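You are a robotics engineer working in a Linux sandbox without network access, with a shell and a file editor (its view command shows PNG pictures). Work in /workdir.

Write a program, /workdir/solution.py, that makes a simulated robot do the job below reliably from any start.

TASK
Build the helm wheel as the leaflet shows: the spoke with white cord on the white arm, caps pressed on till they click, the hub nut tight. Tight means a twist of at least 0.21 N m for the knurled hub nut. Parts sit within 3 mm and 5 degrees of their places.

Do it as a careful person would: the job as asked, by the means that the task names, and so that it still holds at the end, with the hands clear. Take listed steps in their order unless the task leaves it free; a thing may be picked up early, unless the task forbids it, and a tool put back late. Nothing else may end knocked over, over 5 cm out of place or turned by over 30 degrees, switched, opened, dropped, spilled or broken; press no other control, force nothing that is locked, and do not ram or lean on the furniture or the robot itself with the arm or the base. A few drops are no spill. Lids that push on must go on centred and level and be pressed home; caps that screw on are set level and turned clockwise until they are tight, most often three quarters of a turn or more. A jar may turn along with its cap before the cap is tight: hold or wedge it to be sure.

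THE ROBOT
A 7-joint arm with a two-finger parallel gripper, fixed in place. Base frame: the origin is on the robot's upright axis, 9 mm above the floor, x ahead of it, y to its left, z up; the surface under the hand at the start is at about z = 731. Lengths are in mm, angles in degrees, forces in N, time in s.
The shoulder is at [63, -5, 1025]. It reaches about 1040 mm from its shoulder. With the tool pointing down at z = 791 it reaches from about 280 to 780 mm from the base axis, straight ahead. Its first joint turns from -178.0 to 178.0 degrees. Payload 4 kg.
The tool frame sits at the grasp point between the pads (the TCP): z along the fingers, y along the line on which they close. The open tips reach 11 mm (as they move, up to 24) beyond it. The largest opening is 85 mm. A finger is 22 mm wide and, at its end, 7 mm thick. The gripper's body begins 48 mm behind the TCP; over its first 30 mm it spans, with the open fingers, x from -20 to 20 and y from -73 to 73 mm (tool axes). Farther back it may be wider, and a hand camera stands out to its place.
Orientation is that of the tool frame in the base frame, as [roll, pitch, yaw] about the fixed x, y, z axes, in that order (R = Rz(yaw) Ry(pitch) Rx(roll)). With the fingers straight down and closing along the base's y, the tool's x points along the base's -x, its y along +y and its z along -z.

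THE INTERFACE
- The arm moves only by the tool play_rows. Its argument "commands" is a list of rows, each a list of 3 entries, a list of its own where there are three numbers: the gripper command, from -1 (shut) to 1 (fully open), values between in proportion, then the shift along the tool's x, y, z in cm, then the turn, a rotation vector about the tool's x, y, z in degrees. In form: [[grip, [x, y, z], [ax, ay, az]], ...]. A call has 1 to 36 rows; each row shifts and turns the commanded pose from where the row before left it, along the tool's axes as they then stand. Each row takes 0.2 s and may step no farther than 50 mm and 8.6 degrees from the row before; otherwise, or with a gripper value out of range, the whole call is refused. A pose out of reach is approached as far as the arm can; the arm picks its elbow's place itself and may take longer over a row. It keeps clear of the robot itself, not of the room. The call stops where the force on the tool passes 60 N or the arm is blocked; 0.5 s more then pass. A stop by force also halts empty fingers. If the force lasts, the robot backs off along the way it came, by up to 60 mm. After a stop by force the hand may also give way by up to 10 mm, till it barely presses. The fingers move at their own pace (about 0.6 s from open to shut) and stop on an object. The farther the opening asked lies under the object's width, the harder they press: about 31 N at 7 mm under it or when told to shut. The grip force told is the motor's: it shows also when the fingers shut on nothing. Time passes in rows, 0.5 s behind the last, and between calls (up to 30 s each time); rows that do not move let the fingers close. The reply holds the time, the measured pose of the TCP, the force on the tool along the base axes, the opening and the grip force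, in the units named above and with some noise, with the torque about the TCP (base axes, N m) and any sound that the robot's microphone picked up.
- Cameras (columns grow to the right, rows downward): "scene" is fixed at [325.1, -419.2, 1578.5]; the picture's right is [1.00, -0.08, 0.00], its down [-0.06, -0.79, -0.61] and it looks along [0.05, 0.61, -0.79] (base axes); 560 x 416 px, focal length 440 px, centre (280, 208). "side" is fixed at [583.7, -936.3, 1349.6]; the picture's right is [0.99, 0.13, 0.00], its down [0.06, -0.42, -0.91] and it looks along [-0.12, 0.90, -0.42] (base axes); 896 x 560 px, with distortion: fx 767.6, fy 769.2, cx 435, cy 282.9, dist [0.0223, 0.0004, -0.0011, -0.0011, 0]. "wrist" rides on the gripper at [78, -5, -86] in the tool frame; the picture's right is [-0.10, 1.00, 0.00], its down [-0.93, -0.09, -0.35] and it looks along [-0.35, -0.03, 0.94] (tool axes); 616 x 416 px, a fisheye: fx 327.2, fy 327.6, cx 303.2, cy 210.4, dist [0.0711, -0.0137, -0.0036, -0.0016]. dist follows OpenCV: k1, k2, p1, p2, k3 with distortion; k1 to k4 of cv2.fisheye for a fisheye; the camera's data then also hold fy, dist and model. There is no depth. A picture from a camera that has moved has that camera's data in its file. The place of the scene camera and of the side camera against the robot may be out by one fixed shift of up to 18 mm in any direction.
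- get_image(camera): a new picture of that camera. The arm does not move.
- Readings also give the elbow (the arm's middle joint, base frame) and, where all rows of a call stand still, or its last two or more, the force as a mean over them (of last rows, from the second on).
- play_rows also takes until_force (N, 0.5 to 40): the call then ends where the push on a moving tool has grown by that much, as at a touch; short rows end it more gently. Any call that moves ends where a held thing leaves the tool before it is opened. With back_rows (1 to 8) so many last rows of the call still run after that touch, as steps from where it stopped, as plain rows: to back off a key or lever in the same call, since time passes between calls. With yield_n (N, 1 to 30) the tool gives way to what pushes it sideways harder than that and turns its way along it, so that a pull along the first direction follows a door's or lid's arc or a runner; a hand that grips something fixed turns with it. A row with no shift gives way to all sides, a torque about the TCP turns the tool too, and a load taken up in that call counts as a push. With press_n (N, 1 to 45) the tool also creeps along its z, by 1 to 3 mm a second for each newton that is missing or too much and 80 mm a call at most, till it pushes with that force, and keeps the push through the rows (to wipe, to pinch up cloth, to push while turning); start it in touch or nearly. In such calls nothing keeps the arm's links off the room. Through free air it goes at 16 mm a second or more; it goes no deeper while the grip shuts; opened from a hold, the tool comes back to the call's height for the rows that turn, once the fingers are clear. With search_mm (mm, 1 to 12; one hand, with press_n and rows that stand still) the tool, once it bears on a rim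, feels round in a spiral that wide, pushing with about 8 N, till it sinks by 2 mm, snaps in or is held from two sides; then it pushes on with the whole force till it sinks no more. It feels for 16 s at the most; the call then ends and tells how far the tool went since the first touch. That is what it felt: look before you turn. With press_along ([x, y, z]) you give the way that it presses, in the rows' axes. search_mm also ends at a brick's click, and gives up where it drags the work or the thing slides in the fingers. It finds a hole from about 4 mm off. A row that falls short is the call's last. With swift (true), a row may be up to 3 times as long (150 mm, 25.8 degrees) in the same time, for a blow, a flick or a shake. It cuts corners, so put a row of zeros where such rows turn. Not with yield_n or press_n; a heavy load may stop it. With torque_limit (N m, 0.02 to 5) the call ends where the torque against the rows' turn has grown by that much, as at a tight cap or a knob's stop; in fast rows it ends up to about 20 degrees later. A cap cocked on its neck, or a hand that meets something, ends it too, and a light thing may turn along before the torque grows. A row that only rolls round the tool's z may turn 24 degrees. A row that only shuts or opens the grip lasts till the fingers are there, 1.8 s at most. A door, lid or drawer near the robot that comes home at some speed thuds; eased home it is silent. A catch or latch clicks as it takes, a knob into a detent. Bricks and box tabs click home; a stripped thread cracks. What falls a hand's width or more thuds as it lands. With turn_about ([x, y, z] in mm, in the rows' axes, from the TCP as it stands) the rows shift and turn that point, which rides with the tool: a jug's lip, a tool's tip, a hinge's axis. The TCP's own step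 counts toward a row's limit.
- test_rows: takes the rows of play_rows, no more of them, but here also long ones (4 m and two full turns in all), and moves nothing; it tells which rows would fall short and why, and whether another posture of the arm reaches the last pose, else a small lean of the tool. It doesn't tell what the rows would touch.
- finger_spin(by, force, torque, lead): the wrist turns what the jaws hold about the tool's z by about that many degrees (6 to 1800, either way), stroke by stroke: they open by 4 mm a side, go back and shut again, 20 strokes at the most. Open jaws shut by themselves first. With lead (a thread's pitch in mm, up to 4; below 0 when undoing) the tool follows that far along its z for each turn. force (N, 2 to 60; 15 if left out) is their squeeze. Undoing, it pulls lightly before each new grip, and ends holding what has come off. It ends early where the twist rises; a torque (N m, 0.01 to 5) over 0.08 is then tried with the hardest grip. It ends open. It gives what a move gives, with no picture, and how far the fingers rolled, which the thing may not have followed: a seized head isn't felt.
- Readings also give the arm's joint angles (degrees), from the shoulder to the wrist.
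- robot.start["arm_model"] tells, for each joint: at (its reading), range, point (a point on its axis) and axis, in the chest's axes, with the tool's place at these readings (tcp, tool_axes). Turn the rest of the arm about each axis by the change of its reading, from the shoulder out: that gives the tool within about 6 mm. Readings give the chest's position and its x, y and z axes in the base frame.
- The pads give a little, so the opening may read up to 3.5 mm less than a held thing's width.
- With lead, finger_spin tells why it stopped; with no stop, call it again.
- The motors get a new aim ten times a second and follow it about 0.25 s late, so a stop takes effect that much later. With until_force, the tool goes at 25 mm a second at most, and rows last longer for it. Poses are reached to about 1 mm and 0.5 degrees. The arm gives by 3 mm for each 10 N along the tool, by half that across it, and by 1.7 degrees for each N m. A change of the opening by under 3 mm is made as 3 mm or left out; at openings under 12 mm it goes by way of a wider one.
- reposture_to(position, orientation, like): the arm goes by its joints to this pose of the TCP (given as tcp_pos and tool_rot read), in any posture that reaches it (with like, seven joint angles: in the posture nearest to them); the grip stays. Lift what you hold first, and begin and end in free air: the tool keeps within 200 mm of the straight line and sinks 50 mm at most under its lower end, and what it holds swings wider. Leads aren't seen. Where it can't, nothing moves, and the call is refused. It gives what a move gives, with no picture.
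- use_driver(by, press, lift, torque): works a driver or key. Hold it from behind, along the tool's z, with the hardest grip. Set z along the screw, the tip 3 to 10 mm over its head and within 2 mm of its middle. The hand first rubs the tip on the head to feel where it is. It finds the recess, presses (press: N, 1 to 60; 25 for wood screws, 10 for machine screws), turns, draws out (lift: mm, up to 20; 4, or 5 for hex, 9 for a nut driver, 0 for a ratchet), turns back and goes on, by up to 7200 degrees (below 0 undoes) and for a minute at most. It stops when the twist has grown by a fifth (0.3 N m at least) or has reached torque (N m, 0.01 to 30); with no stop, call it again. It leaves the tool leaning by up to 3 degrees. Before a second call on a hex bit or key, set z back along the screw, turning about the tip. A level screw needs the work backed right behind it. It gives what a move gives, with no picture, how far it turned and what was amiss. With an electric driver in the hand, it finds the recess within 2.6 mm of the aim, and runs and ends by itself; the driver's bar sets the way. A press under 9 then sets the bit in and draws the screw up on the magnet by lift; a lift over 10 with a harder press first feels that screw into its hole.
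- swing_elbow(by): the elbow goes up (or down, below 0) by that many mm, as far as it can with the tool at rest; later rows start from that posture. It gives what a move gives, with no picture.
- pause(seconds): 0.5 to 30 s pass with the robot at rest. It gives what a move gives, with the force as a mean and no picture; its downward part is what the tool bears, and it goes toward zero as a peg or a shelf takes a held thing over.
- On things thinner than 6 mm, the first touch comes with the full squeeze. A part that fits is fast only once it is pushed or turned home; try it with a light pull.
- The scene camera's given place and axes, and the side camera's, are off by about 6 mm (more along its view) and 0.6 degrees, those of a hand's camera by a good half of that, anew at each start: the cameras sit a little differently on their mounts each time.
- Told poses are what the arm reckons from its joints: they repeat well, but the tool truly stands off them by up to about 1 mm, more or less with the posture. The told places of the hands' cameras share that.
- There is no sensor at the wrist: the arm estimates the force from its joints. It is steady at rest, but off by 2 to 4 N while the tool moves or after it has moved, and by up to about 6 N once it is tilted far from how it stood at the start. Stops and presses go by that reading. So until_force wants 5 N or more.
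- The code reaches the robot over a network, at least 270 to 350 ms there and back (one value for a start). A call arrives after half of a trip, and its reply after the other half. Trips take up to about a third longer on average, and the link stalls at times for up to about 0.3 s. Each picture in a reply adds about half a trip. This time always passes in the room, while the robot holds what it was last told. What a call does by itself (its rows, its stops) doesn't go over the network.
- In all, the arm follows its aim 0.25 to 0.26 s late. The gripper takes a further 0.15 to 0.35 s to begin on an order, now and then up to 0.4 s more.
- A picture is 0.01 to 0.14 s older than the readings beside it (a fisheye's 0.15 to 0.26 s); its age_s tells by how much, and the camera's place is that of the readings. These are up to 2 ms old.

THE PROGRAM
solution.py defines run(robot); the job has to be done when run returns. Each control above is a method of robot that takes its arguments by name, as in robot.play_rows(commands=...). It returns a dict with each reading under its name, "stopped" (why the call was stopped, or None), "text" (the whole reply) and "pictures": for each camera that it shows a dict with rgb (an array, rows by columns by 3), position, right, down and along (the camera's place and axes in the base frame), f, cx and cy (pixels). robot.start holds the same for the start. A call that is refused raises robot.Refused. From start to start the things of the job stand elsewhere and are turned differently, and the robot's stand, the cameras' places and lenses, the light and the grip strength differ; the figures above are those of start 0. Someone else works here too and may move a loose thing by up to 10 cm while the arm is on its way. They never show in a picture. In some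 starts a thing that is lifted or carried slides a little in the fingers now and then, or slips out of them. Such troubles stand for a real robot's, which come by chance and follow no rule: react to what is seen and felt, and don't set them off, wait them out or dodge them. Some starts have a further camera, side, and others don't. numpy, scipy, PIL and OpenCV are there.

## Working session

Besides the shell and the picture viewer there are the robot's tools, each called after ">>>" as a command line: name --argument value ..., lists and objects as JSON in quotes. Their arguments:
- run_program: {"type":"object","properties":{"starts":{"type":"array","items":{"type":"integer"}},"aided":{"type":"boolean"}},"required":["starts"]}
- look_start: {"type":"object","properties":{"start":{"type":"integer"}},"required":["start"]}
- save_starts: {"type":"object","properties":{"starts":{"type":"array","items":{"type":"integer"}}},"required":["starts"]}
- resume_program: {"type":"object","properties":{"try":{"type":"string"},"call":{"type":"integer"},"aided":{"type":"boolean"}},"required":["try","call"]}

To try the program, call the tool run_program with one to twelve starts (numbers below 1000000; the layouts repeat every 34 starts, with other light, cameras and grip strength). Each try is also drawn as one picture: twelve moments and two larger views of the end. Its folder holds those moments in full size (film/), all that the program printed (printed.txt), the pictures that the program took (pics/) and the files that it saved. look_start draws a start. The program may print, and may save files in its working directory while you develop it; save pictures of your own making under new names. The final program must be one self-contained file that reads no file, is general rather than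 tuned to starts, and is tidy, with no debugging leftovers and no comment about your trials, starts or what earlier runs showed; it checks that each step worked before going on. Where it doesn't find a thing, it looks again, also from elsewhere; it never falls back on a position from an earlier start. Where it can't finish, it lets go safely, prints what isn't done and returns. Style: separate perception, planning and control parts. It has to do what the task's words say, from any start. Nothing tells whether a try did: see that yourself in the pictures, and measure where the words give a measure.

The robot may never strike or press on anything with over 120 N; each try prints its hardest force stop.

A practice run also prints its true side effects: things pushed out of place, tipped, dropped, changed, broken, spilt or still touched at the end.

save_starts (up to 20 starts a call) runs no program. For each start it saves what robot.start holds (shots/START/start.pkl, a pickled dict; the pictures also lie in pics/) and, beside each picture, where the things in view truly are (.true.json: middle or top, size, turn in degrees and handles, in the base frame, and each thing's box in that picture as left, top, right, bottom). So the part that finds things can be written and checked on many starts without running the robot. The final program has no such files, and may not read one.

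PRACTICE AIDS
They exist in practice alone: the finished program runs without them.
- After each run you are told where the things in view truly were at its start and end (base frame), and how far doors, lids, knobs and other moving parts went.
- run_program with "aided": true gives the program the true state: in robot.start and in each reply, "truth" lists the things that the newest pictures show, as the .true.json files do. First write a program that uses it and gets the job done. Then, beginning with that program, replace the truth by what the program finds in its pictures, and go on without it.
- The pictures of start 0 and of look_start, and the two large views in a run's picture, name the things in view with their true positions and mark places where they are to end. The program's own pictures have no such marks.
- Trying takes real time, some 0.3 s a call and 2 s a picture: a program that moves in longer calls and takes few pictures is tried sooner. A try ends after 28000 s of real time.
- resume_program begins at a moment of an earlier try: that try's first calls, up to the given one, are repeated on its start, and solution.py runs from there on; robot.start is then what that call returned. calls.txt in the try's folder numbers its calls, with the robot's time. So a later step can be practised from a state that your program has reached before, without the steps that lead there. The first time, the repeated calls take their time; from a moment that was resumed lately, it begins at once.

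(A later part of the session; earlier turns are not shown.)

```bash
cd /workdir && cat src/b3_close.py src/c_planning.py
```

```text
def spoke_marks(place, views):
    """How dark a spoke's two holes are, and how much paler than its wood its handle is."""
    def mean_colour(view, xs, ys, z):
        points = apply(place, [[(x, y, z) for x in xs for y in ys]])
        return view.colours(view.project(points)).mean((0, 1)) if view.shows(points).all() else None

    holes, cords = [], []
    for view in views:
        for x in (0, INNER_PIN_CIRCLE - PIN_CIRCLE):
            hole = mean_colour(view, (x - 1.5, x + 1.5), (-1.5, 1.5), WOOD_THICK - 1)
            block = mean_colour(view, (x - 7, x + 7), (-5, 0, 5), WOOD_THICK)
            if hole is not None and block is not None:
                holes.append(np.log((block[0] + 8) / (hole[0] + 8)))
        handle = mean_colour(view, np.linspace(CORD[0] + 4, CORD[1] - 4, 9), (-2, 0, 2), 15)
        neck = mean_colour(view, np.linspace(-55, -35, 9), (-2, 0, 2), 15)
        if handle is not None and neck is not None:
            cords.append(np.log((handle[1:].sum() + 16) / (neck[1:].sum() + 16)))
    return float(np.mean(holes or [0])), float(np.median(cords or [0]))


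def settle(kind, guess, views, search=4.0, screens=()):
    """Fits a part that keeps its height and tilt."""
    footing = pose(*guess[:2, 3], Part(kind, guess).hull[:, 2].min())
    rest = inverse(footing) @ guess
    turn = 3.0 if kind in WOODEN else 15.0 * (abs(guess[2, 2]) < 0.7)
    fit = fit_shape(Shape().joined(SHAPES[kind], rest), footing, views, (5, 5, 0, 0, 0, turn),
                    (search, search, 0, 0, 0, turn), screens)
    return replace(fit, place=fit.place @ rest)


def tipped_over(kind, roll, pitch):
    """A part's pose after tipping over on the spot."""
    turned = twist([0, 0, 0, roll, pitch, 0]) @ pose(z=-SHAPES[kind].top / 2)
    return raised(turned, -apply(turned, SHAPES[kind].points)[:, 2].min())


def identify(kind, spot, views, close):
    """The part at a spot of a map; close views also tell whether a round one has tipped."""
    fit, king = settle(kind, spot, views, 5), False
    if kind == "spoke":
        turned = settle(kind, spot @ pose(-18, yaw=180), views, 7)
        fit = max(fit, turned, key=lambda f: f.quality + spoke_marks(f.place, views)[0])
        holes, cord = spoke_marks(fit.place, views)
        king = cord > 0.4
        if holes < 0.2:
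            fit.place = fit.place @ tipped_over(kind, 90, 0)
    if kind in ("cap", "nut") and close:
        rests = [pose(yaw=yaw) @ tipped_over(kind, 0, 90) for yaw in range(0, 360, 30)]
        other = max((settle(kind, spot @ rest, views) for rest in rests + [tipped_over(kind, 0, 180)]),
                    key=lambda f: f.quality)
        fit = other if other.quality > fit.quality + 0.03 else fit
    return Part(kind, fit.place, fit.quality, king)


def spot_parts(views, chart, table, table_tint, free, kinds, close):
    """The parts on the free cells of a map, the larger kinds first; each hides what it covers."""
    red, yellow = chart.against(table_tint)
    parts = []
    for kind in [kind for kind in ("plate", "rim", "spoke", "nut", "cap") if kind in kinds]:
        wooden = kind in WOODEN
        layer = (red - 0.04) / 0.14 if wooden else (yellow - 0.4 * np.maximum(red, 0) - 0.03) / 0.14
        yaws = range(0, 360, 4) if wooden else [0]
        score, turn = best_response(np.clip(layer, 0, 1) * free,
                                    ((yaw, part_stencil(kind, yaw)) for yaw in yaws))
        score *= free
        while score.max() > 0.5:
            best = np.unravel_index(score.argmax(), score.shape)
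            spot = pose(*chart.points[best][:2], table, turn[best])
            part = identify(kind, spot, nearest_views(views, spot, 4 if close else 3), close)
            part.score *= float(score[best])
            cv2.circle(score, (int(best[1]), int(best[0])), 10 if wooden else 4, 0.0, -1)
            if part.score > 0.48:
                free = free & ~chart.under([part], 7)
                score *= free
                parts.append(part)
    return parts


def calibrate(mount, views, sightings, frame):
    """Sets the camera's true mount from the frame's poses in the camera; returns the frame's pose."""
    def misfit(guess):
        back, camera = inverse(frame @ pose(*guess[6:])), mount.told @ twist(guess[:6])
        errors = [untwist(back @ view.tool @ camera @ sighting) / [0.3, 0.3, 0.3, 0.1, 0.1, 0.1]
                  for view, sighting in zip(views, sightings)]
        return np.concatenate(errors + [guess[:6] / [3, 3, 4, 0.3, 0.3, 0.3]])

    found = least_squares(misfit, np.zeros(10), loss="soft_l1", f_scale=2).x
    mount.true = mount.told @ twist(found[:6])
    return frame @ pose(*found[6:])


def fit_held(kind, guess, view):
    """Fits a part between the fingers: as it was taken or, if that shows, slid along the pads."""
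    yaw = 0.8 * (kind in WOODEN)
    kept = fit_shape(SHAPES[kind], guess, [view], (2, 0.5, 0, 0, 0, yaw), (3, 0, 0, 0, 0, 0))
    slid = fit_shape(SHAPES[kind], guess, [view], (5, 0.5, 4, 0, 6, yaw), (7, 0, 7, 0, 9, 0))
    return slid if slid.quality > kept.quality + 0.12 else kept


# ======================================================================================
# Planning
# ======================================================================================

@dataclass(eq=False)
class Slot:
    """A place on the wheel: a kind of part and its seat in the axes of the frame."""
    name: str
    kind: str
    seat: np.ndarray
    entry: float            # the height at which the part meets its pin
    king: bool = False
    filled: bool = False
    fastened: bool = False

    @property
    def done(self):
        return self.filled and (self.fastened or self.kind not in ("cap", "nut"))

    def takes(self, part):
        return (part.kind, part.king) == (self.kind, self.king)


def leaflet_slots():
    """The wheel's slots in the order of the leaflet."""
    deck = BASE_THICK + WOOD_THICK
    arms = [pose(yaw=60 * k) for k in range(6)]
    slots = [Slot(f"spoke {k}" if k else "king spoke", "spoke", arm @ pose(PIN_CIRCLE, 0, BASE_THICK),
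                  OUTER_PIN_TOP, king=k == 0) for k, arm in enumerate(arms)]
    slots += [Slot(f"rim piece {k}", "rim", arm @ pose(yaw=30) @ pose(PIN_CIRCLE, 0, BASE_THICK, -90), PIN_TOP)
              for k, arm in enumerate(arms, 1)]
    slots += [Slot(f"cap {k}", "cap", arm @ pose(PIN_CIRCLE, 0, deck), OUTER_PIN_TOP)
              for k, arm in enumerate(arms, 1)]
    return slots + [Slot("hub plate", "plate", pose(z=deck), STUD_TOP),
                    Slot("hub nut", "nut", pose(z=deck + SHAPES["plate"].top), STUD_TOP)]


def hand_boxes(gap):
    """The hand as boxes (low corner, high corner) in the tool's axes, the two pads first."""
    half, tip = gap / 2, fingertip(gap)
    finger = np.array([((-11, half, tip - 38), (11, half + 7.5, tip)),
                       ((-8, half, tip - 50), (8, half + 12, tip - 16)),
                       ((-20, 0, -90), (20, half + 32, tip - 38))])
    body = [((-47, -47, -360), (47, 47, -80)), ((35, -25, -125), (105, 20, -76)),
            ((-68, -30, -125), (-35, 30, -74)), ((30, -48, -185), (88, 48, -135))]
    return np.r_[np.stack([finger, np.sort(finger * (1, -1, 1), axis=1)], 1).reshape(-1, 2, 3), body]


def lowest(place, boxes):
    """The height of the lowest corner of some boxes."""
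    return place[2, 3] + (boxes * place[2, :3]).min(1).sum(1).min()


def pointing_down(position, yaw, pitch=0.0, roll=0.0):
    """A tool pose: the camera lies toward `yaw`, and a pitch points the fingers that way too."""
    return pose(*position, yaw) @ twist([0, 0, 0, 180 + roll, 0, 0]) @ twist([0, 0, 0, 0, pitch, 0])


class Reach:
    """The arm's main lengths, and tool poses as polar coordinates round its first joint."""

    def __init__(self, start):
        model = start["arm_model"]
        points = np.array(model["point"] + [model["tcp"]]) @ start["chest axes"] + start["chest position"]
        self.shoulder = np.r_[points[0, :2], points[1, 2]]
        self.upper, self.fore, self.hand = np.linalg.norm(np.diff(points[1::2], axis=0), axis=1)

    def azimuth(self, point):
        return heading(point[:2] - self.shoulder[:2])

    def radius(self, points):
        return np.linalg.norm(points[..., :2] - self.shoulder[:2], axis=-1)

    def at(self, radius, azimuth, height):
        return np.r_[self.shoulder[:2], height] + radius * direction(azimuth)

    def polar(self, tool):
        """Radius, azimuth, height, the wrist's turn, pitch and roll."""
        azimuth = self.azimuth(tool[:3, 3])
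        axes = (inverse(pointing_down((0, 0, 0), azimuth)) @ tool)[:3, :3]
        turn, roll, pitch = Rotation.from_matrix(axes).as_euler("ZXY", degrees=True)
        return np.array([self.radius(tool[:3, 3]), azimuth, tool[2, 3], -turn, pitch, roll])

    def turn(self, tool):
        return abs(self.polar(tool)[3])

    def tool(self, polar):
        return pointing_down(self.at(*polar[:3]), polar[1] + polar[3], *polar[4:])

    def allows(self, tool, spare=0.0):
        """Whether the arm can take this pose with its elbow up, with `spare` mm of stretch left."""
        span = tool[:3, 3] - self.hand * tool[:3, 2] - self.shoulder
        length = np.linalg.norm(span)
        if not 245 + spare < length < self.upper + self.fore - 12 - spare:
            return False
        along = (self.upper ** 2 - self.fore ** 2 + length ** 2) / (2 * length)
        upward = unit(UP - span * span[2] / length ** 2)
        elbow = along * span / length + np.sqrt(self.upper ** 2 - along ** 2) * upward
        return (span - elbow) @ tool[:3, 2] / self.fore > np.cos(np.radians(113))

    def works_at(self, tool, spare=0.0):
        """Whether the arm can come down to this pose."""
        return self.allows(tool, spare) and self.allows(raised(tool, 50), spare) and self.turn(tool) < 170


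class Obstacles:
    """Points that the hand has to keep clear of."""

    def __init__(self, things):
        self.points = np.concatenate([np.zeros((0, 3))] + [thing.hull for thing in things])
        self.margin = np.concatenate([np.zeros(0)] + [
            np.full(len(HULLS[thing.kind]), 6.0 * (thing.kind == "leaflet")) for thing in things])

    def clearance(self, place, boxes):
        high = self.points[:, 2] > lowest(place, boxes) - 26
        points, margin = apply(inverse(place), self.points[high]), self.margin[high]
        near = ((points > boxes.min((0, 1)) - 26) & (points < boxes.max((0, 1)) + 26)).all(1)
        outside = np.maximum(boxes[:, :1] - points[near], points[near] - boxes[:, 1:]).clip(0)
        return float((np.linalg.norm(outside, axis=-1) - margin[near]).min(initial=20.0))


GRIP_WIDTH = {"spoke": 20.0, "rim": 30.0, "cap": 15.8, "plate": 29.0, "nut": 31.5}
GRIP_SINK = {"spoke": 6.0, "rim": 6.0, "cap": 2.5, "plate": 3.5, "nut": 4.0}    # the tips under the spot
GRIP_SPOTS = {"spoke": [pose(x, 0, 10) for x in (0, -84, -51, 59)],
              "rim": [pose(y=-PIN_CIRCLE) @ pose(yaw=a) @ pose(0, PIN_CIRCLE, 10) for a in (0, -15, 15)],
              "cap": [pose(z=5)], "plate": [pose(z=11)], "nut": [pose(z=7)]}
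LEANS = sorted((abs(pitch) + 3 * abs(roll) + 2 * abs(skew), pitch, roll, skew) for pitch, roll, skew
               in product(range(-40, 41, 8), (-14, -7, 0, 7, 14), (-20, -10, 0, 10, 20)))
STEEPEST_LEAN = 56.0        # of the hand with its tips on the table
DETOUR = 70.0               # what it costs to set a part down and take it anew


@dataclass
class Grasp:
    part: Part
    tool: np.ndarray
    held: np.ndarray        # the part's pose in the tool's axes once the fingers are shut
    width: float
    opening: float
    cost: float = 0.0
    slot: Slot = None       # where the part can go straight away, held like this


def pinch_axes(part):
    """Axes for pinching a part: in the middle of its material, y across it, z downward."""
    wooden = part.kind in WOODEN
    ways = [(1, -1), (1, 1), (2, -1), (2, 1)] if wooden else [(1, -1)]
    for (rank, spot), yaw, (axis, sign) in product(enumerate(GRIP_SPOTS[part.kind]),
                                                   [0] if wooden else range(0, 360, 15), ways):
        place = part.place @ pose(yaw=yaw)
        axes = place @ spot
        across = sign * axes[:3, axis]
        if abs(across[2]) < (0.72 if wooden else 0.13):
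            down = unit(across * across[2] - UP)
            axes[:3, :3] = np.c_[np.cross(across, down), across, down]
            yield axes, inverse(axes) @ place, GRIP_WIDTH[part.kind] if axis == 1 else WOOD_THICK, rank


def pinch(part, axes, held, width, lean, table):
    """The grasp in these axes; the shutting fingers turn the part by the roll and the skew."""
    pitch, roll, skew = lean
    sink, aside = GRIP_SINK[part.kind], np.clip(pitch / 4, -7, 7)
    if part.tipped and part.kind in WOODEN:
        sink = -2.0
    elif part.tipped:
        sink, aside = 5.0, 3.0
    hand = twist([0, 0, 0, 0, pitch, 0]) @ pose(aside)
    reached = -lowest(pointing_down((0, 0, 0), 0) @ hand, hand_boxes(width)[:2])
    hand = hand @ pose(z=(sink - reached) / hand[2, 2])
    tool = axes @ pose(yaw=skew) @ twist([0, 0, 0, roll, 0, 0]) @ hand
    opening = width + 6 + 0.5 * abs(skew) + 0.3 * abs(roll)
    back = max(table + 1.2 - lowest(tool, hand_boxes(opening + 4)), 0) / -tool[2, 2]
    return Grasp(part, tool @ pose(z=-back), pose(z=back) @ inverse(hand) @ held, width, opening, back ** 2)


class Bench:
    """What is known of the table, and the plans that follow from it."""

    def __init__(self, reach):
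        self.reach, self.slots, self.loose = reach, leaflet_slots(), []
        self.frame = self.leaflet = self.tint = self.top = None
        self.shunned = []       # tool poses at which a grasp failed

    @property
    def table(self):
        return self.frame[2, 3]

    def seated(self, slot):
        return Part(slot.kind, self.frame @ slot.seat)

    def wheel(self):
        return [Part("frame", self.frame)] + [self.seated(slot) for slot in self.slots if slot.filled]

    def wheel_shape(self, but=None):
        shape = SHAPES["frame"]
        for slot in self.slots:
            if slot.filled and slot is not but:
                shape = shape.joined(SHAPES[slot.kind], slot.seat)
        return shape

    def obstacles(self, but=None):
        things = self.wheel() + [Part("leaflet", self.leaflet)] + self.loose
        return Obstacles([thing for thing in things if thing.place is not None and thing is not but])

    def missing(self):
        """The kinds of which fewer parts are known than the wheel still needs."""
        return {slot.kind for slot in self.slots
                if sum(slot.takes(other) and not other.filled for other in self.slots)
                > sum(slot.takes(part) for part in self.loose)}

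    # ---- what goes where -------------------------------------------------------------

    def lying_within(self, points, margin):
        """The loose parts that, seen from above, come this near to the points."""
        tree = cKDTree(points[:, :2])
        return [part for part in self.loose if tree.query(part.hull[:, :2])[0].min() < margin]

    def in_the_way(self, slot):
        """The loose parts that lie where this slot's part or the fingers have to go."""
        seated = self.seated(slot)
        fingers = [(x, y * (GRIP_WIDTH[slot.kind] / 2 + 10), 0) for x in (-10, 0, 10) for y in (-1, 1)]
        near = self.lying_within(np.r_[seated.hull, apply(seated.place, fingers)], 6)
        return [part for part in near if part.hull[:, 2].max() > seated.place[2, 3]]

    def has_room(self, frame, margin):
        """Whether the wheel can be finished there: within reach, its handles off the leaflet."""
        empty = [slot for slot in self.slots if not slot.filled]
        tips = [apply(inverse(self.leaflet) @ frame @ slot.seat, (HANDLE[-1][0], 0, 0))
                for slot in empty if slot.kind == "spoke"]
        return (all(y < -2 - margin or abs(x) > SHEET_WIDTH / 2 + 25 + margin for x, y, _ in tips)
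                and all(self.reach.allows(pointing_down((frame @ slot.seat)[:3, 3] + height * UP, 0), margin)
                        for slot in empty for height in (25, 80)))

    def swept_by(self, shift):
        wheel = np.concatenate([thing.hull for thing in self.wheel()])
        return self.lying_within(np.concatenate([wheel + share * shift for share in (0.3, 0.6, 1)]), 6)

    def frame_shift(self):
        """The least shift that gives the wheel room, or None if it has room."""
        if self.has_room(self.frame, 0):
            return None
        options = []
        for way in direction(np.arange(0, 360, 15.0)):
            for length in range(10, 160, 4):
                moved = pose(*length * way) @ self.frame
                if self.top.inset(moved[:3, 3]) > 130 and self.has_room(moved, 7):
                    cost = length + 10 * len(self.swept_by(length * way)) + 30 * (length > 45)
                    options.append((cost, *length * way))
                    break
        return np.array(min(options)[1:]) if options else None

    def seating(self, slot, held):
        """The cost and the pose, in the frame's axes, of seating a part held like this, or None."""
        obstacles, boxes = self.obstacles(), hand_boxes(GRIP_WIDTH[slot.kind] + 7)
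        options = []
        for yaw in [0] if slot.kind in WOODEN else range(0, 360, 30):
            tool = self.frame @ slot.seat @ pose(yaw=yaw) @ inverse(held)
            if self.reach.works_at(tool) and obstacles.clearance(tool, boxes) > 0.3:
                inward = tool[:2, 0] @ (self.frame - tool)[:2, 3] / PIN_CIRCLE
                options.append((self.reach.turn(tool) / 25 + 5 * (1 - inward), yaw))
        return (min(options)[0], slot.seat @ pose(yaw=min(options)[1])) if options else None

    def best_grasp(self, part, slots, leans=LEANS):
        """The best way to take a part, if it can be, straight to one of these slots; or None."""
        obstacles, ways, best = self.obstacles(but=part), list(pinch_axes(part)), None
        for (effort, *lean), (axes, held, width, rank) in product(leans, ways):
            if best and best.cost < effort:
                break
            if part.kind not in WOODEN and (lean[1] or lean[2] and not part.tipped):
                continue
            grasp = pinch(part, axes, held, width, lean, self.table)
            if grasp.cost > 64 or not self.reach.works_at(grasp.tool, 5):
                continue
            room = obstacles.clearance(grasp.tool, hand_boxes(grasp.opening))
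            if room < 0.7:
                continue
            failures = sum(np.linalg.norm(untwist(inverse(bad) @ grasp.tool)) < 20 for bad in self.shunned)
            grasp.opening += min(room, 8)
            grasp.cost += (effort + 30 * (rank > 0) + self.reach.turn(grasp.tool) / 40 + 30 / room
                           + 40 * failures + 20 * (1 - part.score))
            if best is None or grasp.cost < best.cost:
                self.follow_through(grasp, slots, lean)
                best = grasp if best is None or grasp.cost < best.cost else best
        return best

    def follow_through(self, grasp, slots, lean):
        """Adds to a grasp what comes after it: the slot that it suits, or a detour."""
        part, ends = grasp.part, [(DETOUR, None)]
        flat = part.place[2, 2] > 0.999 and part.place[2, 3] < self.table + 1
        if part.tipped and grasp.held[0, 2] > -0.5:
            ends = [(0, None)]
        elif flat and not (part.kind == "nut" and any(lean)):
            seatings = [(self.seating(slot, grasp.held), slot) for slot in slots if slot.takes(part)]
            ends += [(seating[0], slot) for seating, slot in seatings if seating]
        cost, grasp.slot = min(ends, key=lambda end: end[0])
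        grasp.cost += cost

    def next_grasp(self, slots):
        """The grasp that does most for these empty slots: a part for one, or what is in the way."""
        blockers = {slot: self.in_the_way(slot) for slot in slots}
        clear = [slot for slot in slots if not blockers[slot]]
        wanted = [part for part in self.loose if slots[0].takes(part)]
        perched = [part for part in self.loose if part.hull[:, 2].max() > self.table + 3 + max(
            SHAPES[part.kind].top, GRIP_WIDTH[part.kind] * part.tipped)]
        neighbours = [other for part in wanted for other in self.lying_within(part.hull, 18)]
        for parts in (perched, wanted if clear else [], sum(blockers.values(), []), neighbours):
            grasp = self.easiest_of(parts, clear)
            if grasp:
                return grasp
        return None

    def easiest_of(self, parts, slots=()):
        grasps = [self.best_grasp(part, sorted(slots, key=lambda slot: np.linalg.norm(
            (self.seated(slot).place - part.place)[:2, 3]))[:2]) for part in parts]
        return min(filter(None, grasps), key=lambda grasp: grasp.cost, default=None)

    def release_pose(self, load, gap):
        """The tool pose that sets a held part down at the origin, as nearly upright as may be."""
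        axis = unit(np.cross(load.place[:3, 2], -UP))
        lean = min(np.degrees(np.arccos(np.clip(-load.place[2, 2], -1, 1))), STEEPEST_LEAN)
        if load.place[2, 2] > 0.7:
            axis = np.array([0, 1.0, 0])
        if lean * axis[1] < -45:
            lean = 0.0
        tool = pointing_down((0, 0, 0), 0) @ twist([0, 0, 0, *lean * axis])
        body = apply(tool, load.hull)
        return pose(*-body.mean(0)[:2], -min(body[:, 2].min(), lowest(tool, hand_boxes(gap)))) @ tool

    def resting_pose(self, load, now, gap, slots):
        """The tool pose that sets a held part down where it is easy to take again, or None."""
        obstacles, release = self.obstacles(), self.release_pose(load, gap)
        shift = self.frame_shift()
        wheel = np.concatenate([self.seated(slot).hull for slot in self.slots])
        taken = cKDTree(np.r_[obstacles.points, wheel, wheel + (0 if shift is None else shift)][:, :2])
        spots = self.top.spots()
        spots = spots[within(self.reach.radius(spots), 280, 760)
                      & (np.linalg.norm(spots - self.frame[:2, 3], axis=1) > 150)]
        options = []
        for yaw in range(0, 360, 20):
            body = spots[:, None] + apply(pose(yaw=yaw) @ release, load.hull[::7])[:, :2]
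            room = np.minimum(taken.query(body, distance_upper_bound=70)[0], 0.6 * self.top.inset(body)).min(1)
            cost = (np.linalg.norm(spots - now[:2, 3], axis=1) + 12000 / room.clip(1, 70)
                    + abs(wrap(yaw - yaw_of(now))))
            options += [(c, *spot, yaw) for c, spot in zip(cost[room > 10], spots[room > 10])]
        slots, fallback = [slot for slot in slots if slot.takes(load)], None
        for _, x, y, yaw in sorted(options):
            tool = pose(x, y, self.table, yaw) @ release
            if not self.reach.works_at(tool, 10) or obstacles.clearance(tool, hand_boxes(gap + 10)) < 5:
                continue
            part = replace(load, place=tool @ load.place)
            again = self.best_grasp(part, slots, LEANS[:1])
            if -tool[2, 2] < 0.7 or again and (again.cost < DETOUR or not slots):
                return tool
            fallback = tool if fallback is None else fallback
        return fallback

    def poke_pose(self, point, gap):
        """The upright tool pose with the finger tips at a point and the most room, or None."""
        obstacles, azimuth = self.obstacles(), self.reach.azimuth(point)
        tools = [pointing_down(point + fingertip(gap) * UP, azimuth + turn) for turn in (0, 60, -60, 120, -120)]
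        return max(tools, key=lambda tool: obstacles.clearance(tool, hand_boxes(gap)[4:]))

    def viewpoints(self, point):
        """Tool poses from which the hand camera sees the table round a point from nearby."""
        obstacles, radius, azimuth = self.obstacles(), self.reach.radius(point), self.reach.azimuth(point)
        for ahead, aside in ((-110, -70), (-110, 70), (20, 70), (20, -70)):
            distance = np.clip(np.clip(radius, 340, 780) + ahead, 255, 800)
            bearing = azimuth + np.degrees(aside / distance)
            for height in range(125, 330, 25):
                tool = pointing_down(self.reach.at(distance - 0.6 * (height - 125), bearing, self.table + height),
                                     bearing, np.interp(distance, [270, 400], [0, 20]))
                if self.reach.allows(tool) and obstacles.clearance(tool, hand_boxes(85)) > 15:
                    yield tool
                    break

    # ---- ways ------------------------------------------------------------------------

    def route(self, start, goal, gap, load):
        """Tool poses that lead round the arm's base and clear of everything, or None."""
        obstacles = self.obstacles()
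        floor = -np.inf if self.frame is None else self.table
        bodies = [(np.eye(4), hand_boxes(gap))]
        if load:
            bodies.append((load.place, np.array([[HULLS[load.kind].min(0), HULLS[load.kind].max(0)]])))

        def room(tool):
            return min(min(obstacles.clearance(tool @ place, boxes), lowest(tool @ place, boxes) - floor)
                       for place, boxes in bodies)

        end_room = [room(end) - 0.5 for end in (start, goal)]

        def free(tool):
            gone = [np.linalg.norm((tool - end)[:2, 3]) + 100 * abs(tool - end)[:3, :3].max() for end in (start, goal)]
            needed = min(8, *(spare + 0.2 * way for spare, way in zip(end_room, gone)))
            return min(gone) < 1 or (self.reach.allows(tool, -4) and room(tool) >= needed)

        for corners in self.courses(self.reach.polar(start), self.reach.polar(goal), load):
            tools = []
            for tool in self.along(corners):
                if not free(tool):
                    break
                tools.append(tool)
            else:
                return tools
        return None

    def courses(self, start, goal, load):
        """Corners of ways between two polar poses, the short, low and safe ones first."""
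        chance, count = np.random.default_rng(0), 1500
        corners = start + np.array([0, 0, 1 / 3, 2 / 3, 1, 1])[:, None] * (goal - start) + np.zeros((count, 1, 1))
        boldness = chance.random((count, 1, 1)) * (np.arange(count) >= 12)[:, None, None]
        corners[:, 2:4] += boldness * chance.uniform(-1, 1, (count, 2, 6)) * (
            abs(goal - start) / 2 + [260, 25, 0, 50, 0, 0])
        lift = np.r_[0:96:8, chance.choice([0, 0, 0, 10, 10, 25, 50, 100, 200], count - 12)]
        corners[:, 1:5, 2] = np.maximum(corners[:, 1:5, 2], min(start[2], goal[2]) + lift[:, None])
        corners[:, 2:4, 3] = corners[:, 2:4, 3].clip(-170, 170)
        steps = np.concatenate([np.linspace(corners[:, k], corners[:, k + 1], 10) for k in (1, 2, 3)])
        points = self.reach.shoulder + steps[..., :1] * direction(steps[..., 1])
        length = np.linalg.norm(np.diff(points, axis=0), axis=-1) + abs(np.diff(steps[..., 3], axis=0))
        cost = (length * (1 + (self.hazard(points[1:], load) if load else 0))).sum(0) + lift * (15 if load else 2)
        return corners[np.argsort(cost + 30 * boldness.ravel())]

    def hazard(self, points, load):
        """How badly a part would land if it fell at these points."""
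        spread = 45 if load.kind in WOODEN else 25
        wheel = (140 + spread - np.linalg.norm(points[..., :2] - self.frame[:2, 3], axis=-1)) / spread
        others = 1 - cKDTree(self.obstacles().points[:, :2]).query(points[..., :2])[0] / spread
        edge = 1 - self.top.inset(points) / 70
        return 6 * wheel.clip(0, 1) + 2 * others.clip(0, 1) + 12 * edge.clip(0, 1)

    def along(self, corners):
        """The tool poses, one a row, along the legs between polar corners."""
        for start, goal in zip(corners, corners[1:]):
            change = abs(goal - start)
            length = np.linalg.norm([change[0], np.radians(change[1]) * max(start[0], goal[0]), change[2]])
            count = int(np.ceil(max(length / 20, (change[1] + change[3:].sum()) / 5) - 1e-6))
            for polar in np.linspace(start, goal, count + 1)[1:]:
                yield self.reach.tool(polar)
            if count:
                yield self.reach.tool(goal)
```

```bash
cd /workdir && cat src/d_control.py; cat dev/shim.py
```

```text
# ======================================================================================
# Control
# ======================================================================================

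class Setback(Exception):
    """A step went wrong in a way that another attempt may mend."""


class Arm:
    """Moves the tool to poses in the base frame and takes pictures with the hand camera."""

    def __init__(self, robot):
        self.robot, self.reading = robot, robot.start
        self.aim, self.opening = self.tool, self.gap
        self.mount, self.clicks = None, 0

    @property
    def tool(self):
        out = pose(*self.reading["tcp_pos"])
        out[:3, :3] = Rotation.from_euler("xyz", self.reading["tool_rot"], degrees=True).as_matrix()
        return out

    @property
    def gap(self):
        return self.reading["finger_gap"]

    def call(self, name, **arguments):
        try:
            self.reading = getattr(self.robot, name)(**arguments)
        except self.robot.Refused as refusal:
            self.aim = self.tool
            raise Setback(f"{name} was refused: {refusal}") from None
        self.clicks += any(sound in self.reading["text"] for sound in ("snap", "click"))
        return self.reading

    def play(self, poses, **options):
        """Goes through the poses, one a row; returns why it was stopped, or None."""
        grip = float(np.clip(self.opening / 42.5 - 1, -1, 1))
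        for first in range(0, len(poses), 36):
            rows = []
            for goal in poses[first:first + 36]:
                step = untwist(inverse(self.aim) @ goal).round(1)
                self.aim = self.aim @ twist(step)
                rows.append([grip, (step[:3] / 10).tolist(), step[3:].tolist()])
            stopped = self.call("play_rows", commands=rows, **options)["stopped"]
            if stopped:
                self.aim = self.tool
                return stopped
        return None

    def line(self, goal, step):
        whole = untwist(inverse(self.aim) @ goal)
        count = int(max(np.linalg.norm(whole[:3]) / step, np.linalg.norm(whole[3:]) / 6)) + 1
        return [self.aim @ twist(whole * k / count) for k in range(1, count + 1)]

    def follow(self, poses):
        """A move through free air."""
        stopped = self.play(poses)
        miss = untwist(inverse(self.aim) @ self.tool)
        if stopped or np.linalg.norm(miss[:3]) > 8 or np.linalg.norm(miss[3:]) > 3:
            self.take_stock()
            raise Setback(stopped or "the arm fell short")

    def move(self, goal, step=15.0):
        self.follow(self.line(goal, step))

    def move_exactly(self, goal):
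        """A move that also takes out what the joints' friction leaves over."""
        self.move(goal)
        for _ in range(3):
            self.rest()
            miss = (goal - self.tool)[:2, 3]
            if np.linalg.norm(miss) < 0.35:
                break
            self.move(pose(*miss) @ self.aim)

    def feel_to(self, goal, force=8.0, step=5.0):
        """Moves gently toward a pose; tells whether it touched something on the way."""
        return self.play(self.line(goal, step), until_force=force) is not None

    def feel_for_hole(self):
        """Feels round in a spiral till the held part sinks, then eases off."""
        self.play([self.aim] * 3, press_n=10, search_mm=4, press_along=(-self.aim[2, :3]).tolist())
        found = self.tool
        self.take_stock()
        return found

    def spin(self, torque):
        """Screws on what lies between the fingers; tells whether it came to a stop."""
        reading = self.call("finger_spin", by=1800, force=15, torque=torque, lead=THREAD_PITCH)
        self.take_stock()
        self.opening = self.gap
        return reading

    def raise_elbow(self):
        if abs(self.reading["joint angles"][2]) > 35:
            self.call("swing_elbow", by=300)

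    def grip(self, opening):
        self.opening = opening
        self.play([self.aim])

    def rest(self):
        self.call("pause", seconds=0.5)

    def take_stock(self):
        self.rest()
        self.aim = self.tool

    def look(self):
        self.rest()
        picture = self.robot.get_image(camera="wrist")["pictures"]["wrist"]
        if self.mount is None:
            self.mount = Mount(inverse(self.tool) @ told_pose(picture))
        return View(picture, self.mount, self.gap)


# ---- development shim ----
import time as _time, pickle as _pickle, traceback as _tb, builtins as _bi
np.set_printoptions(precision=2, suppress=True, linewidth=200)
_out = open('out.txt', 'w'); _rec = []; _N = dict(call=0, pic=0); _t0 = _time.time()
def _log(*a): _out.write(' '.join(map(str, a)) + '\n'); _out.flush()
def print(*a): _log('PRINT', *a); _bi.print(*[str(x).replace('stopped in row ','')[:48] for x in a])
def print_debug(*a): _log('   DBG', *a)
class _Spy:
    def __init__(s, r): s._r = r; s.start = r.start; s.Refused = r.Refused
    def __getattr__(s, name):
        def f(**k):
            r = getattr(s._r, name)(**k); _N['call'] += 1
            if name == 'get_image':
                _N['pic'] += 1; _log('#%d' % _N['call'], 'PIC', _N['pic'])
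                if r.get('truth'): _rec.append(dict(tag='truth', pic=_N['pic'], truth=r['truth']))
                return r
            o = {a: b for a, b in k.items() if a not in ('commands', 'seconds')}
            if 'commands' in k: c = k['commands']; o['n'] = len(c); o['g'] = round((c[0][0] + 1) * 42.5); o['d'] = np.round(10 * np.sum([x[1] for x in c], 0), 1).tolist()
            t = ' ; '.join(l for l in r['text'].split('\n') if not l.startswith(('chest', 'joints allow', 'elbow')))
            for a, b in (('time_s: ', 't'), ('tcp_pos: ', ''), ('tool_rot: ', ''), ('ft_force: ', 'F'), ('moment: ', 'M'), ('finger_gap: ', 'gap'), ('grasp_force: ', 'gf'), ('joint angles: ', 'q'), (', ', ' '), (' ; ', ' ')): t = t.replace(a, b)
            _log('#%d' % _N['call'], name, ' '.join('%s=%s' % x for x in o.items()).replace(', ', ' '), '|', t, '| STOP ' + str(r['stopped']) if r.get('stopped') else '')
            return r
        return f
_vi = View.__init__
def _view_init(s, *a, **k): _vi(s, *a, **k); s.n = _N['pic']; _rec.append(dict(tag='view', pic=s.n, gap=s.gap))
View.__init__ = _view_init
_fs = fit_shape
def fit_shape(shape, guess, views, leeway, search=None, screens=()):
    t = _time.time(); f = _fs(shape, guess, views, leeway, search, screens)
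    if _inside: return f
    return _note(f, t, shape, guess, views, leeway, search, screens)
_inside = []; _st = settle
def settle(kind, guess, views, search=4.0, screens=()):
    t = _time.time(); _inside.append(1); f = _st(kind, guess, views, search, screens); _inside.pop()
    return _note(f, t, SHAPES[kind], guess, views, None, search, screens) if len(views) == 1 else f
def _note(f, t, shape, guess, views, leeway, search, screens):
    nm = lambda x: next((k for k, v in SHAPES.items() if v is x), 'wheel')
    if len(views) == 1: _log('   fit', nm(shape), 'pic', views[0].n, 'q %.2f n %d' % (f.quality, f.count), untwist(inverse(guess) @ f.place), '%.1fs' % (_time.time() - t))
    if views: _rec.append(dict(tag='fit', shape=nm(shape), guess=guess, place=f.place, q=f.quality, pics=[v.n for v in views], gaps=[v.gap for v in views], told=views[0].mount.told, true=views[0].mount.true, leeway=leeway, search=search, screens=[(nm(a), b) for a, b in screens], filled=[s.filled for s in _B[0].bench.slots]))
    return f
def _desc(x):
    if isinstance(x, Slot): return x.name
    if isinstance(x, Grasp): return 'grasp(%s -> %s cost=%.0f open=%.0f polar=%s)' % (_desc(x.part), _desc(x.slot), x.cost, x.opening, _B[0].reach.polar(x.tool).round())
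    if isinstance(x, Part): return '%s%s@%.0f,%.0f/%.0f s%.2f' % (x.kind, '*' * x.king + ('!%.0f' % np.degrees(np.arccos(x.place[2, 2].clip(-1, 1))) if x.place[2, 2] < .999 else ''), *x.place[:2, 3], yaw_of(x.place), x.score)
    if isinstance(x, np.ndarray) and x.shape == (4, 4): return str(untwist(x))
    return str(x)[:60] if isinstance(x, (int, float, str, bool, np.ndarray, np.generic)) or x is None else type(x).__name__
def _wrap(name):
    g = getattr(Builder, name)
    def f(s, *a, **k):
        _log('==', name, *map(_desc, a), '(%.0fs)' % (_time.time() - _t0))
        try: r = g(s, *a, **k)
        except Setback as e: _log('== SETBACK in', name, e); raise
        if name in ('survey', 'look_around'): _log('   loose', len(s.bench.loose), *map(_desc, s.bench.loose))
        if name == 'sits_on': _log('   ->', r)
        if name == 'calibrate_on': _log('   mount', untwist(inverse(s.arm.mount.told) @ s.arm.mount.true), 'frame', _desc(s.bench.frame))
        if name in ('survey', 'look_around', 'advance', 'recover'):
            _rec.append(dict(tag='bench', call=_N['call'], pic=_N['pic'], frame=s.bench.frame, leaflet=s.bench.leaflet, tint=s.bench.tint, loose=[dict(vars(p)) for p in s.bench.loose], filled=[x.filled for x in s.bench.slots], told=s.arm.mount.told, true=s.arm.mount.true))
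            _pickle.dump(_rec, open('rec.pkl', 'wb'))
        return r
    setattr(Builder, name, f)
for _n in list(vars(Builder)):
    if callable(vars(Builder)[_n]) and not _n.startswith('_') and _n not in ('travel', 'overview', 'overview_of', 'fit_wheel', 'close_views', 'take_inventory'): _wrap(_n)
_B = []; _bi0 = Builder.__init__
def _binit(s, r): _B.append(s); _bi0(s, r)
Builder.__init__ = _binit
_run = run
def run(robot):
    try: _run(_Spy(robot))
    except Exception: _log(_tb.format_exc()); _bi.print(_tb.format_exc()[-600:])
    _pickle.dump(_rec, open('rec.pkl', 'wb')); _log('END %.0fs' % (_time.time() - _t0), _N)
```

```bash
cd /workdir && cat src/e_task.py
```

```text
# ======================================================================================
# The job
# ======================================================================================

NOMINAL_TABLE = 735.0
SURVEY_HEIGHT = 320.0
NUT_TORQUE = 0.3
THREAD_PITCH = 1.75


class Builder:
    def __init__(self, robot):
        self.robot, self.arm, self.reach = robot, Arm(robot), Reach(robot.start)
        self.bench = Bench(self.reach)
        self.load = None        # the part in the fingers, with its pose in the tool's axes

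    # ---- getting about ---------------------------------------------------------------

    def travel(self, goal, opening=None):
        if opening is not None and not self.load:
            self.arm.opening = opening
        tools = self.bench.route(self.arm.aim, goal, max(self.arm.gap, self.arm.opening), self.load)
        if tools is None:
            raise Setback("no free way leads there")
        self.arm.follow(tools)
        self.arm.raise_elbow()

    def overview(self, radius, azimuth, table):
        """A picture from high over the table."""
        pitch = np.interp(radius, [400, 640], [15, 22])
        self.travel(pointing_down(self.reach.at(radius, azimuth, table + SURVEY_HEIGHT), azimuth, pitch), 85)
        return self.arm.look()

    def overview_of(self, point, table):
        radius = np.clip(self.reach.radius(point) - 50, 350, 640)
        return self.overview(radius, self.reach.azimuth(point), table)

    def close_views(self, point):
        views = []
        for tool in self.bench.viewpoints(point):
            self.travel(tool, 85)
            views.append(self.arm.look())
        return views

    # ---- finding things --------------------------------------------------------------

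    def find_frame(self):
        start = self.robot.start
        hints = [spot_frame([View(picture)], start["tcp_pos"], 700, NOMINAL_TABLE)[:2]
                 for picture in start["pictures"].values()]
        spots = [place[:3, 3] for place, _ in sorted(hints, key=lambda hint: -hint[1])]
        spots += [self.reach.at(radius, azimuth, 0) for radius in (420, 640)
                  for azimuth in (0, 30, -30, 60, -60, 90, -90)]
        self.arm.move(raised(self.arm.aim, max(NOMINAL_TABLE + SURVEY_HEIGHT - self.arm.aim[2, 3], 0)))
        for spot in spots:
            for _ in range(2):
                view = self.overview_of(spot, NOMINAL_TABLE)
                guess, score, _ = spot_frame([view], spot, 350, NOMINAL_TABLE)
                fit = fit_shape(SHAPES["frame"], guess, [view], (15, 15, 30, 0, 0, 4), (6, 6, 25, 0, 0, 0))
                if fit.quality > 0.55 and fit.count > 400:
                    return fit.place
                if score < 0.4:
                    break
                spot = guess[:3, 3]
        raise Setback("the wheel frame was not found")

    def calibrate_on(self, frame):
        """Looks at the frame from all round, which tells its pose and the camera's true mount."""
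        azimuth, views, sightings = self.reach.azimuth(frame[:3, 3]), [], []
        for ahead, aside, height, turn, pitch, roll in (
                (0, 0, 170, 0, 0, 0), (0, -40, 110, 90, 0, 0), (20, 0, 110, 150, 0, 0),
                (30, 0, 120, 0, 22, 0), (-40, 30, 130, 0, 0, 20), (-40, -30, 130, 0, 0, -20),
                (0, 30, 110, -100, 0, 0)):
            position = apply(pose(*frame[:3, 3], azimuth), (ahead, aside, height))
            tool = pointing_down(position, azimuth + turn, pitch, roll)
            if not self.reach.allows(tool):
                continue
            self.travel(tool)
            view, leeway = self.arm.look(), (9, 9, 9, 2, 2, 3)
            fit = fit_shape(SHAPES["frame"], frame, [view], leeway, (9, 9, 6, 0, 0, 0))
            fit = fit_shape(SHAPES["frame"], fit.place, [view], leeway)
            if fit.quality < 0.55:
                raise Setback("the wheel frame has moved")
            views.append(view)
            sightings.append(inverse(view.camera) @ fit.place)
            frame = calibrate(self.arm.mount, views, sightings, frame)
        white, _, self.bench.tint = spot_frame(views, frame[:3, 3], 150, frame[2, 3])
        self.bench.frame = frame @ pose(yaw=60 * round((yaw_of(white) - yaw_of(frame)) / 60))

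    def survey(self):
        """Looks over the whole table for the leaflet and the loose parts."""
        bench, middle = self.bench, self.bench.frame[:3, 3]
        azimuth = self.reach.azimuth(middle)
        self.overview_of(middle, bench.table)
        stations = [(400, turn) for turn in range(-70, 71, 28)] + [(640, turn) for turn in range(66, -67, -22)]
        views = [self.overview(radius, azimuth + turn, bench.table) for radius, turn in stations]
        if bench.leaflet is None:
            chart = TableMap(views, middle, 560, bench.table + 3)
            bench.leaflet = spot_leaflet(views, chart, bench.table, bench.tint).place
        chart = TableMap(views, middle, 800, bench.table + 11, bench.leaflet)
        if bench.top is None:
            bench.top = TableTop(chart, bench.tint)
        self.take_inventory(views, chart, bench.loose, close=False)

    def look_around(self, point):
        """Looks afresh at what lies round a point."""
        bench, views = self.bench, self.close_views(point)
        if np.linalg.norm(point[:2] - bench.frame[:2, 3]) < 230:
            self.find_wheel(views)
        near = [part for part in bench.loose if np.linalg.norm(part.place[:2, 3] - point[:2]) < 150]
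        self.take_inventory(views, TableMap(views, point, 250, bench.table + 11, bench.leaflet), near, close=True)

    def take_inventory(self, views, chart, doubtful, close):
        """Finds the doubtful parts anew, and those that are missing."""
        bench = self.bench
        bench.loose = [part for part in bench.loose if part not in doubtful]
        free = (bench.top.inset(chart.points) > 0) & ~chart.under(bench.wheel() + bench.loose, 7)
        bench.loose += spot_parts(views, chart, bench.table, bench.tint, free, SHAPES, close)

    def fit_wheel(self, views, screens=()):
        """The wheel as these views show it; the pose that is kept follows it as it creeps."""
        bench = self.bench
        fit = fit_shape(bench.wheel_shape(), bench.frame, views, (1.5, 1.5, 1, 0.1, 0.1, 0.7),
                        (2.5, 2.5, 0, 0, 0, 1.2), screens)
        if fit.quality < 0.5:
            return None
        x, y, _, _, _, yaw = untwist(inverse(bench.frame) @ fit.place) * min(fit.count / 2000, 1)
        bench.frame = bench.frame @ pose(x, y, 0, yaw)
        return fit.place

    def find_wheel(self, views):
        """Finds the wheel again after it may have been moved."""
        bench = self.bench
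        if self.fit_wheel(views) is not None:
            return
        views = views + [self.overview_of(bench.frame[:3, 3], bench.table)]
        guess = spot_frame(views, bench.frame[:3, 3], 300, bench.table)[0]
        if not bench.slots[0].filled:
            turn = 0
        else:
            turn = 60 * round((yaw_of(bench.frame) - yaw_of(guess)) / 60)
        fit = fit_shape(bench.wheel_shape(), guess @ pose(yaw=turn), views, (9, 9, 0, 0, 0, 4), (8, 8, 0, 0, 0, 4))
        if fit.quality < 0.5:
            raise Setback("the wheel was not found")
        bench.frame = fit.place

    def sits_on(self, slot, views):
        """Whether the views show a part in its place in this slot."""
        bench, seated = self.bench, self.bench.seated(slot)
        wooden = slot.kind in WOODEN
        fit = fit_shape(SHAPES[slot.kind], seated.place, views, (1, 1, 4, 2 * wooden, 2 * wooden, 0.5 * wooden),
                        (0, 0, 4, 0, 0, 0), [(bench.wheel_shape(but=slot), bench.frame)])
        return fit.quality > 0.45 and abs(Part(slot.kind, fit.place).hull - seated.hull).max() < 4

    # ---- handling --------------------------------------------------------------------

    def pick(self, grasp):
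        arm, bench, part = self.arm, self.bench, grasp.part
        self.travel(grasp.tool @ pose(z=-45), grasp.opening)
        screens = [(bench.wheel_shape(), bench.frame)]
        fit = settle(part.kind, part.place, [arm.look()], screens=screens)
        if fit.quality < 0.5:
            raise Setback(f"the {part.kind} is no longer there")
        tool, part.place = fit.place @ inverse(part.place) @ grasp.tool, fit.place
        arm.move(tool @ pose(z=-28))
        bench.shunned.append(tool)
        if arm.feel_to(tool) and (inverse(tool) @ arm.tool)[2, 3] < -2:
            raise Setback("the fingers met something")
        arm.grip(0)
        if abs(arm.gap - grasp.width) > 3:
            raise Setback(f"the fingers missed the {part.kind}")
        bench.shunned.pop()
        bench.loose.remove(part)
        x, _, z = (inverse(arm.tool) @ tool)[:3, 3]
        self.load = replace(part, place=pose(x, 0, z) @ grasp.held)
        arm.move(raised(arm.aim, 30))

    def let_go(self):
        """Opens the fingers, the lower one staying where it is, and draws them back."""
        arm = self.arm
        slope = arm.aim[2, 1]
        arm.opening = arm.gap + 7
        arm.play([arm.aim, arm.aim @ pose(y=3.5 * np.sign(slope) * (abs(slope) > 0.5))])
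        arm.grip(arm.opening)
        self.load = None
        arm.move(arm.aim @ pose(z=-15), step=4)
        arm.move(raised(arm.aim @ pose(z=-10), 25))

    def set_down(self, slots=()):
        arm, bench, load = self.arm, self.bench, self.load
        tool = bench.resting_pose(load, arm.aim, arm.gap, slots)
        if tool is None:
            raise Setback("there is no room on the table")
        self.travel(raised(tool, 30))
        arm.feel_to(raised(tool, -1), step=3)
        self.let_go()
        self.look_around((tool @ load.place)[:3, 3])

    def seat(self, slot):
        """Puts the held part on its pins."""
        arm, bench, load = self.arm, self.bench, self.load
        seating = bench.seating(slot, load.place)
        if seating is None:
            raise Setback(f"the {slot.name} cannot be reached with this grip")
        seat, rise = seating[1], slot.entry - slot.seat[2, 3]
        allowed = {"cap": 3.5, "nut": rise - 1.2}.get(slot.kind, 2.0)
        self.travel(raised(bench.frame @ seat @ inverse(load.place), rise + 10))
        for attempt in range(3):
            view = arm.look()
            held = fit_held(load.kind, view.tool @ load.place, view).place
            frame = self.fit_wheel([view], [(SHAPES[load.kind], held)])
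            if frame is None:
                raise Setback("the wheel has moved")
            goal = frame @ seat @ inverse(held) @ view.tool
            goal[2, 3] += bench.table - frame[2, 3]
            arm.move_exactly(raised(goal, rise + 4))
            arm.feel_to(raised(arm.aim, -rise - 8), force=10, step=2.5)
            reached = arm.tool
            if arm.gap < 5:
                raise Setback(f"the {load.kind} slipped out")
            if attempt and (reached - goal)[2, 3] > allowed:
                reached = arm.feel_for_hole()
            print_debug("height", (reached - goal)[:3, 3])
            if (reached - goal)[2, 3] < allowed:
                slot.filled = True
                self.let_go()
                self.sits_on(slot, [arm.look()])
                return
            arm.move(raised(arm.aim, (goal - arm.aim)[2, 3] + rise + 10))
            arm.take_stock()
        raise Setback(f"the {slot.name} does not go on")

    def press_cap(self, slot):
        """Presses a cap home with the shut finger tips."""
        arm, bench, clicks = self.arm, self.bench, self.arm.clicks
        tool = bench.poke_pose(apply(bench.seated(slot).place, SHAPES["cap"].top * UP), 0)
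        self.travel(raised(tool, 25), 0)
        arm.grip(0)
        arm.move_exactly(raised(tool, 6))
        arm.feel_to(raised(tool, -25), force=40, step=1.5)
        arm.move(raised(tool, 30))
        slot.fastened = arm.clicks > clicks
        self.sits_on(slot, [arm.look()])
        if not slot.fastened:
            slot.fastened = True
            print_debug("NO CLICK")

    def tighten_nut(self, slot):
        arm = self.arm
        for _ in range(8):
            reading = arm.spin(NUT_TORQUE)
            print_debug(reading["text"], {k: v for k, v in reading.items() if k not in ("truth", "text")})
            arm.look()
            if reading["stopped"]:
                break
        slot.fastened = True

    def shift_frame(self, shift):
        """Slides the wheel over the table by its stud."""
        arm, bench = self.arm, self.bench
        tool = bench.poke_pose(apply(bench.frame, 30 * UP), 12)
        self.travel(raised(tool, 45), 30)
        if self.fit_wheel([arm.look()]) is None or arm.feel_to(tool):
            raise Setback("the wheel has moved")
        arm.grip(0)
        blocked = arm.feel_to(pose(*shift) @ tool, force=25, step=3)
        bench.frame = pose(*(arm.tool - tool)[:2, 3]) @ bench.frame
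        arm.grip(30)
        arm.move(raised(arm.aim, 45))
        self.look_around(bench.frame[:3, 3])
        if blocked:
            raise Setback("the wheel does not slide")

    # ---- the steps -------------------------------------------------------------------

    def advance(self, step):
        """Does the next thing that a step of the leaflet needs."""
        bench = self.bench
        empty = [slot for slot in step if not slot.filled]
        unfastened = [slot for slot in step if slot.filled and not slot.done]
        if unfastened:
            return self.press_cap(unfastened[0])
        shift = bench.frame_shift()
        if shift is not None and not bench.swept_by(shift):
            return self.shift_frame(shift)
        grasp = bench.next_grasp(empty) if shift is None else bench.easiest_of(bench.swept_by(shift))
        if grasp is None:
            self.surveys += 1
            if self.surveys > 2:
                raise RuntimeError("lost part")
            return self.survey()
        self.pick(grasp)
        if grasp.slot is None:
            return self.set_down(empty)
        clicks = self.arm.clicks
        if grasp.slot.kind == "nut":
            let_go, self.let_go = self.let_go, lambda: (self.tighten_nut(grasp.slot), let_go())
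        self.seat(grasp.slot)
        grasp.slot.fastened |= self.arm.clicks > clicks

    def recover(self, step):
        """After a setback: frees the hand and looks afresh at where it happened."""
        arm, spot = self.arm, self.arm.tool[:3, 3]
        if self.load and arm.gap > 5:
            arm.move(raised(arm.aim, 25))
            self.set_down([slot for slot in step if not slot.filled])
        elif arm.gap > 5:
            self.let_go()
        else:
            self.load = None
            arm.look()
            arm.move(raised(arm.aim, 40))
        self.look_around(spot)

    def build(self):
        self.surveys = 0
        for _ in range(3):
            try:
                self.calibrate_on(self.find_frame())
                break
            except Setback as setback:
                print(setback)
        self.survey()
        for _, step in groupby(self.bench.slots, key=lambda slot: (slot.kind, slot.king)):
            step = list(step)
            for _ in range(8 + 4 * len(step)):
                if all(slot.done for slot in step):
                    break
                try:
                    self.advance(step)
                except Setback as setback:
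                    print(f"{step[0].kind}: {setback}")
                    self.recover(step)
        self.look_around(self.bench.frame[:3, 3])


def run(robot):
    Builder(robot).build()
```

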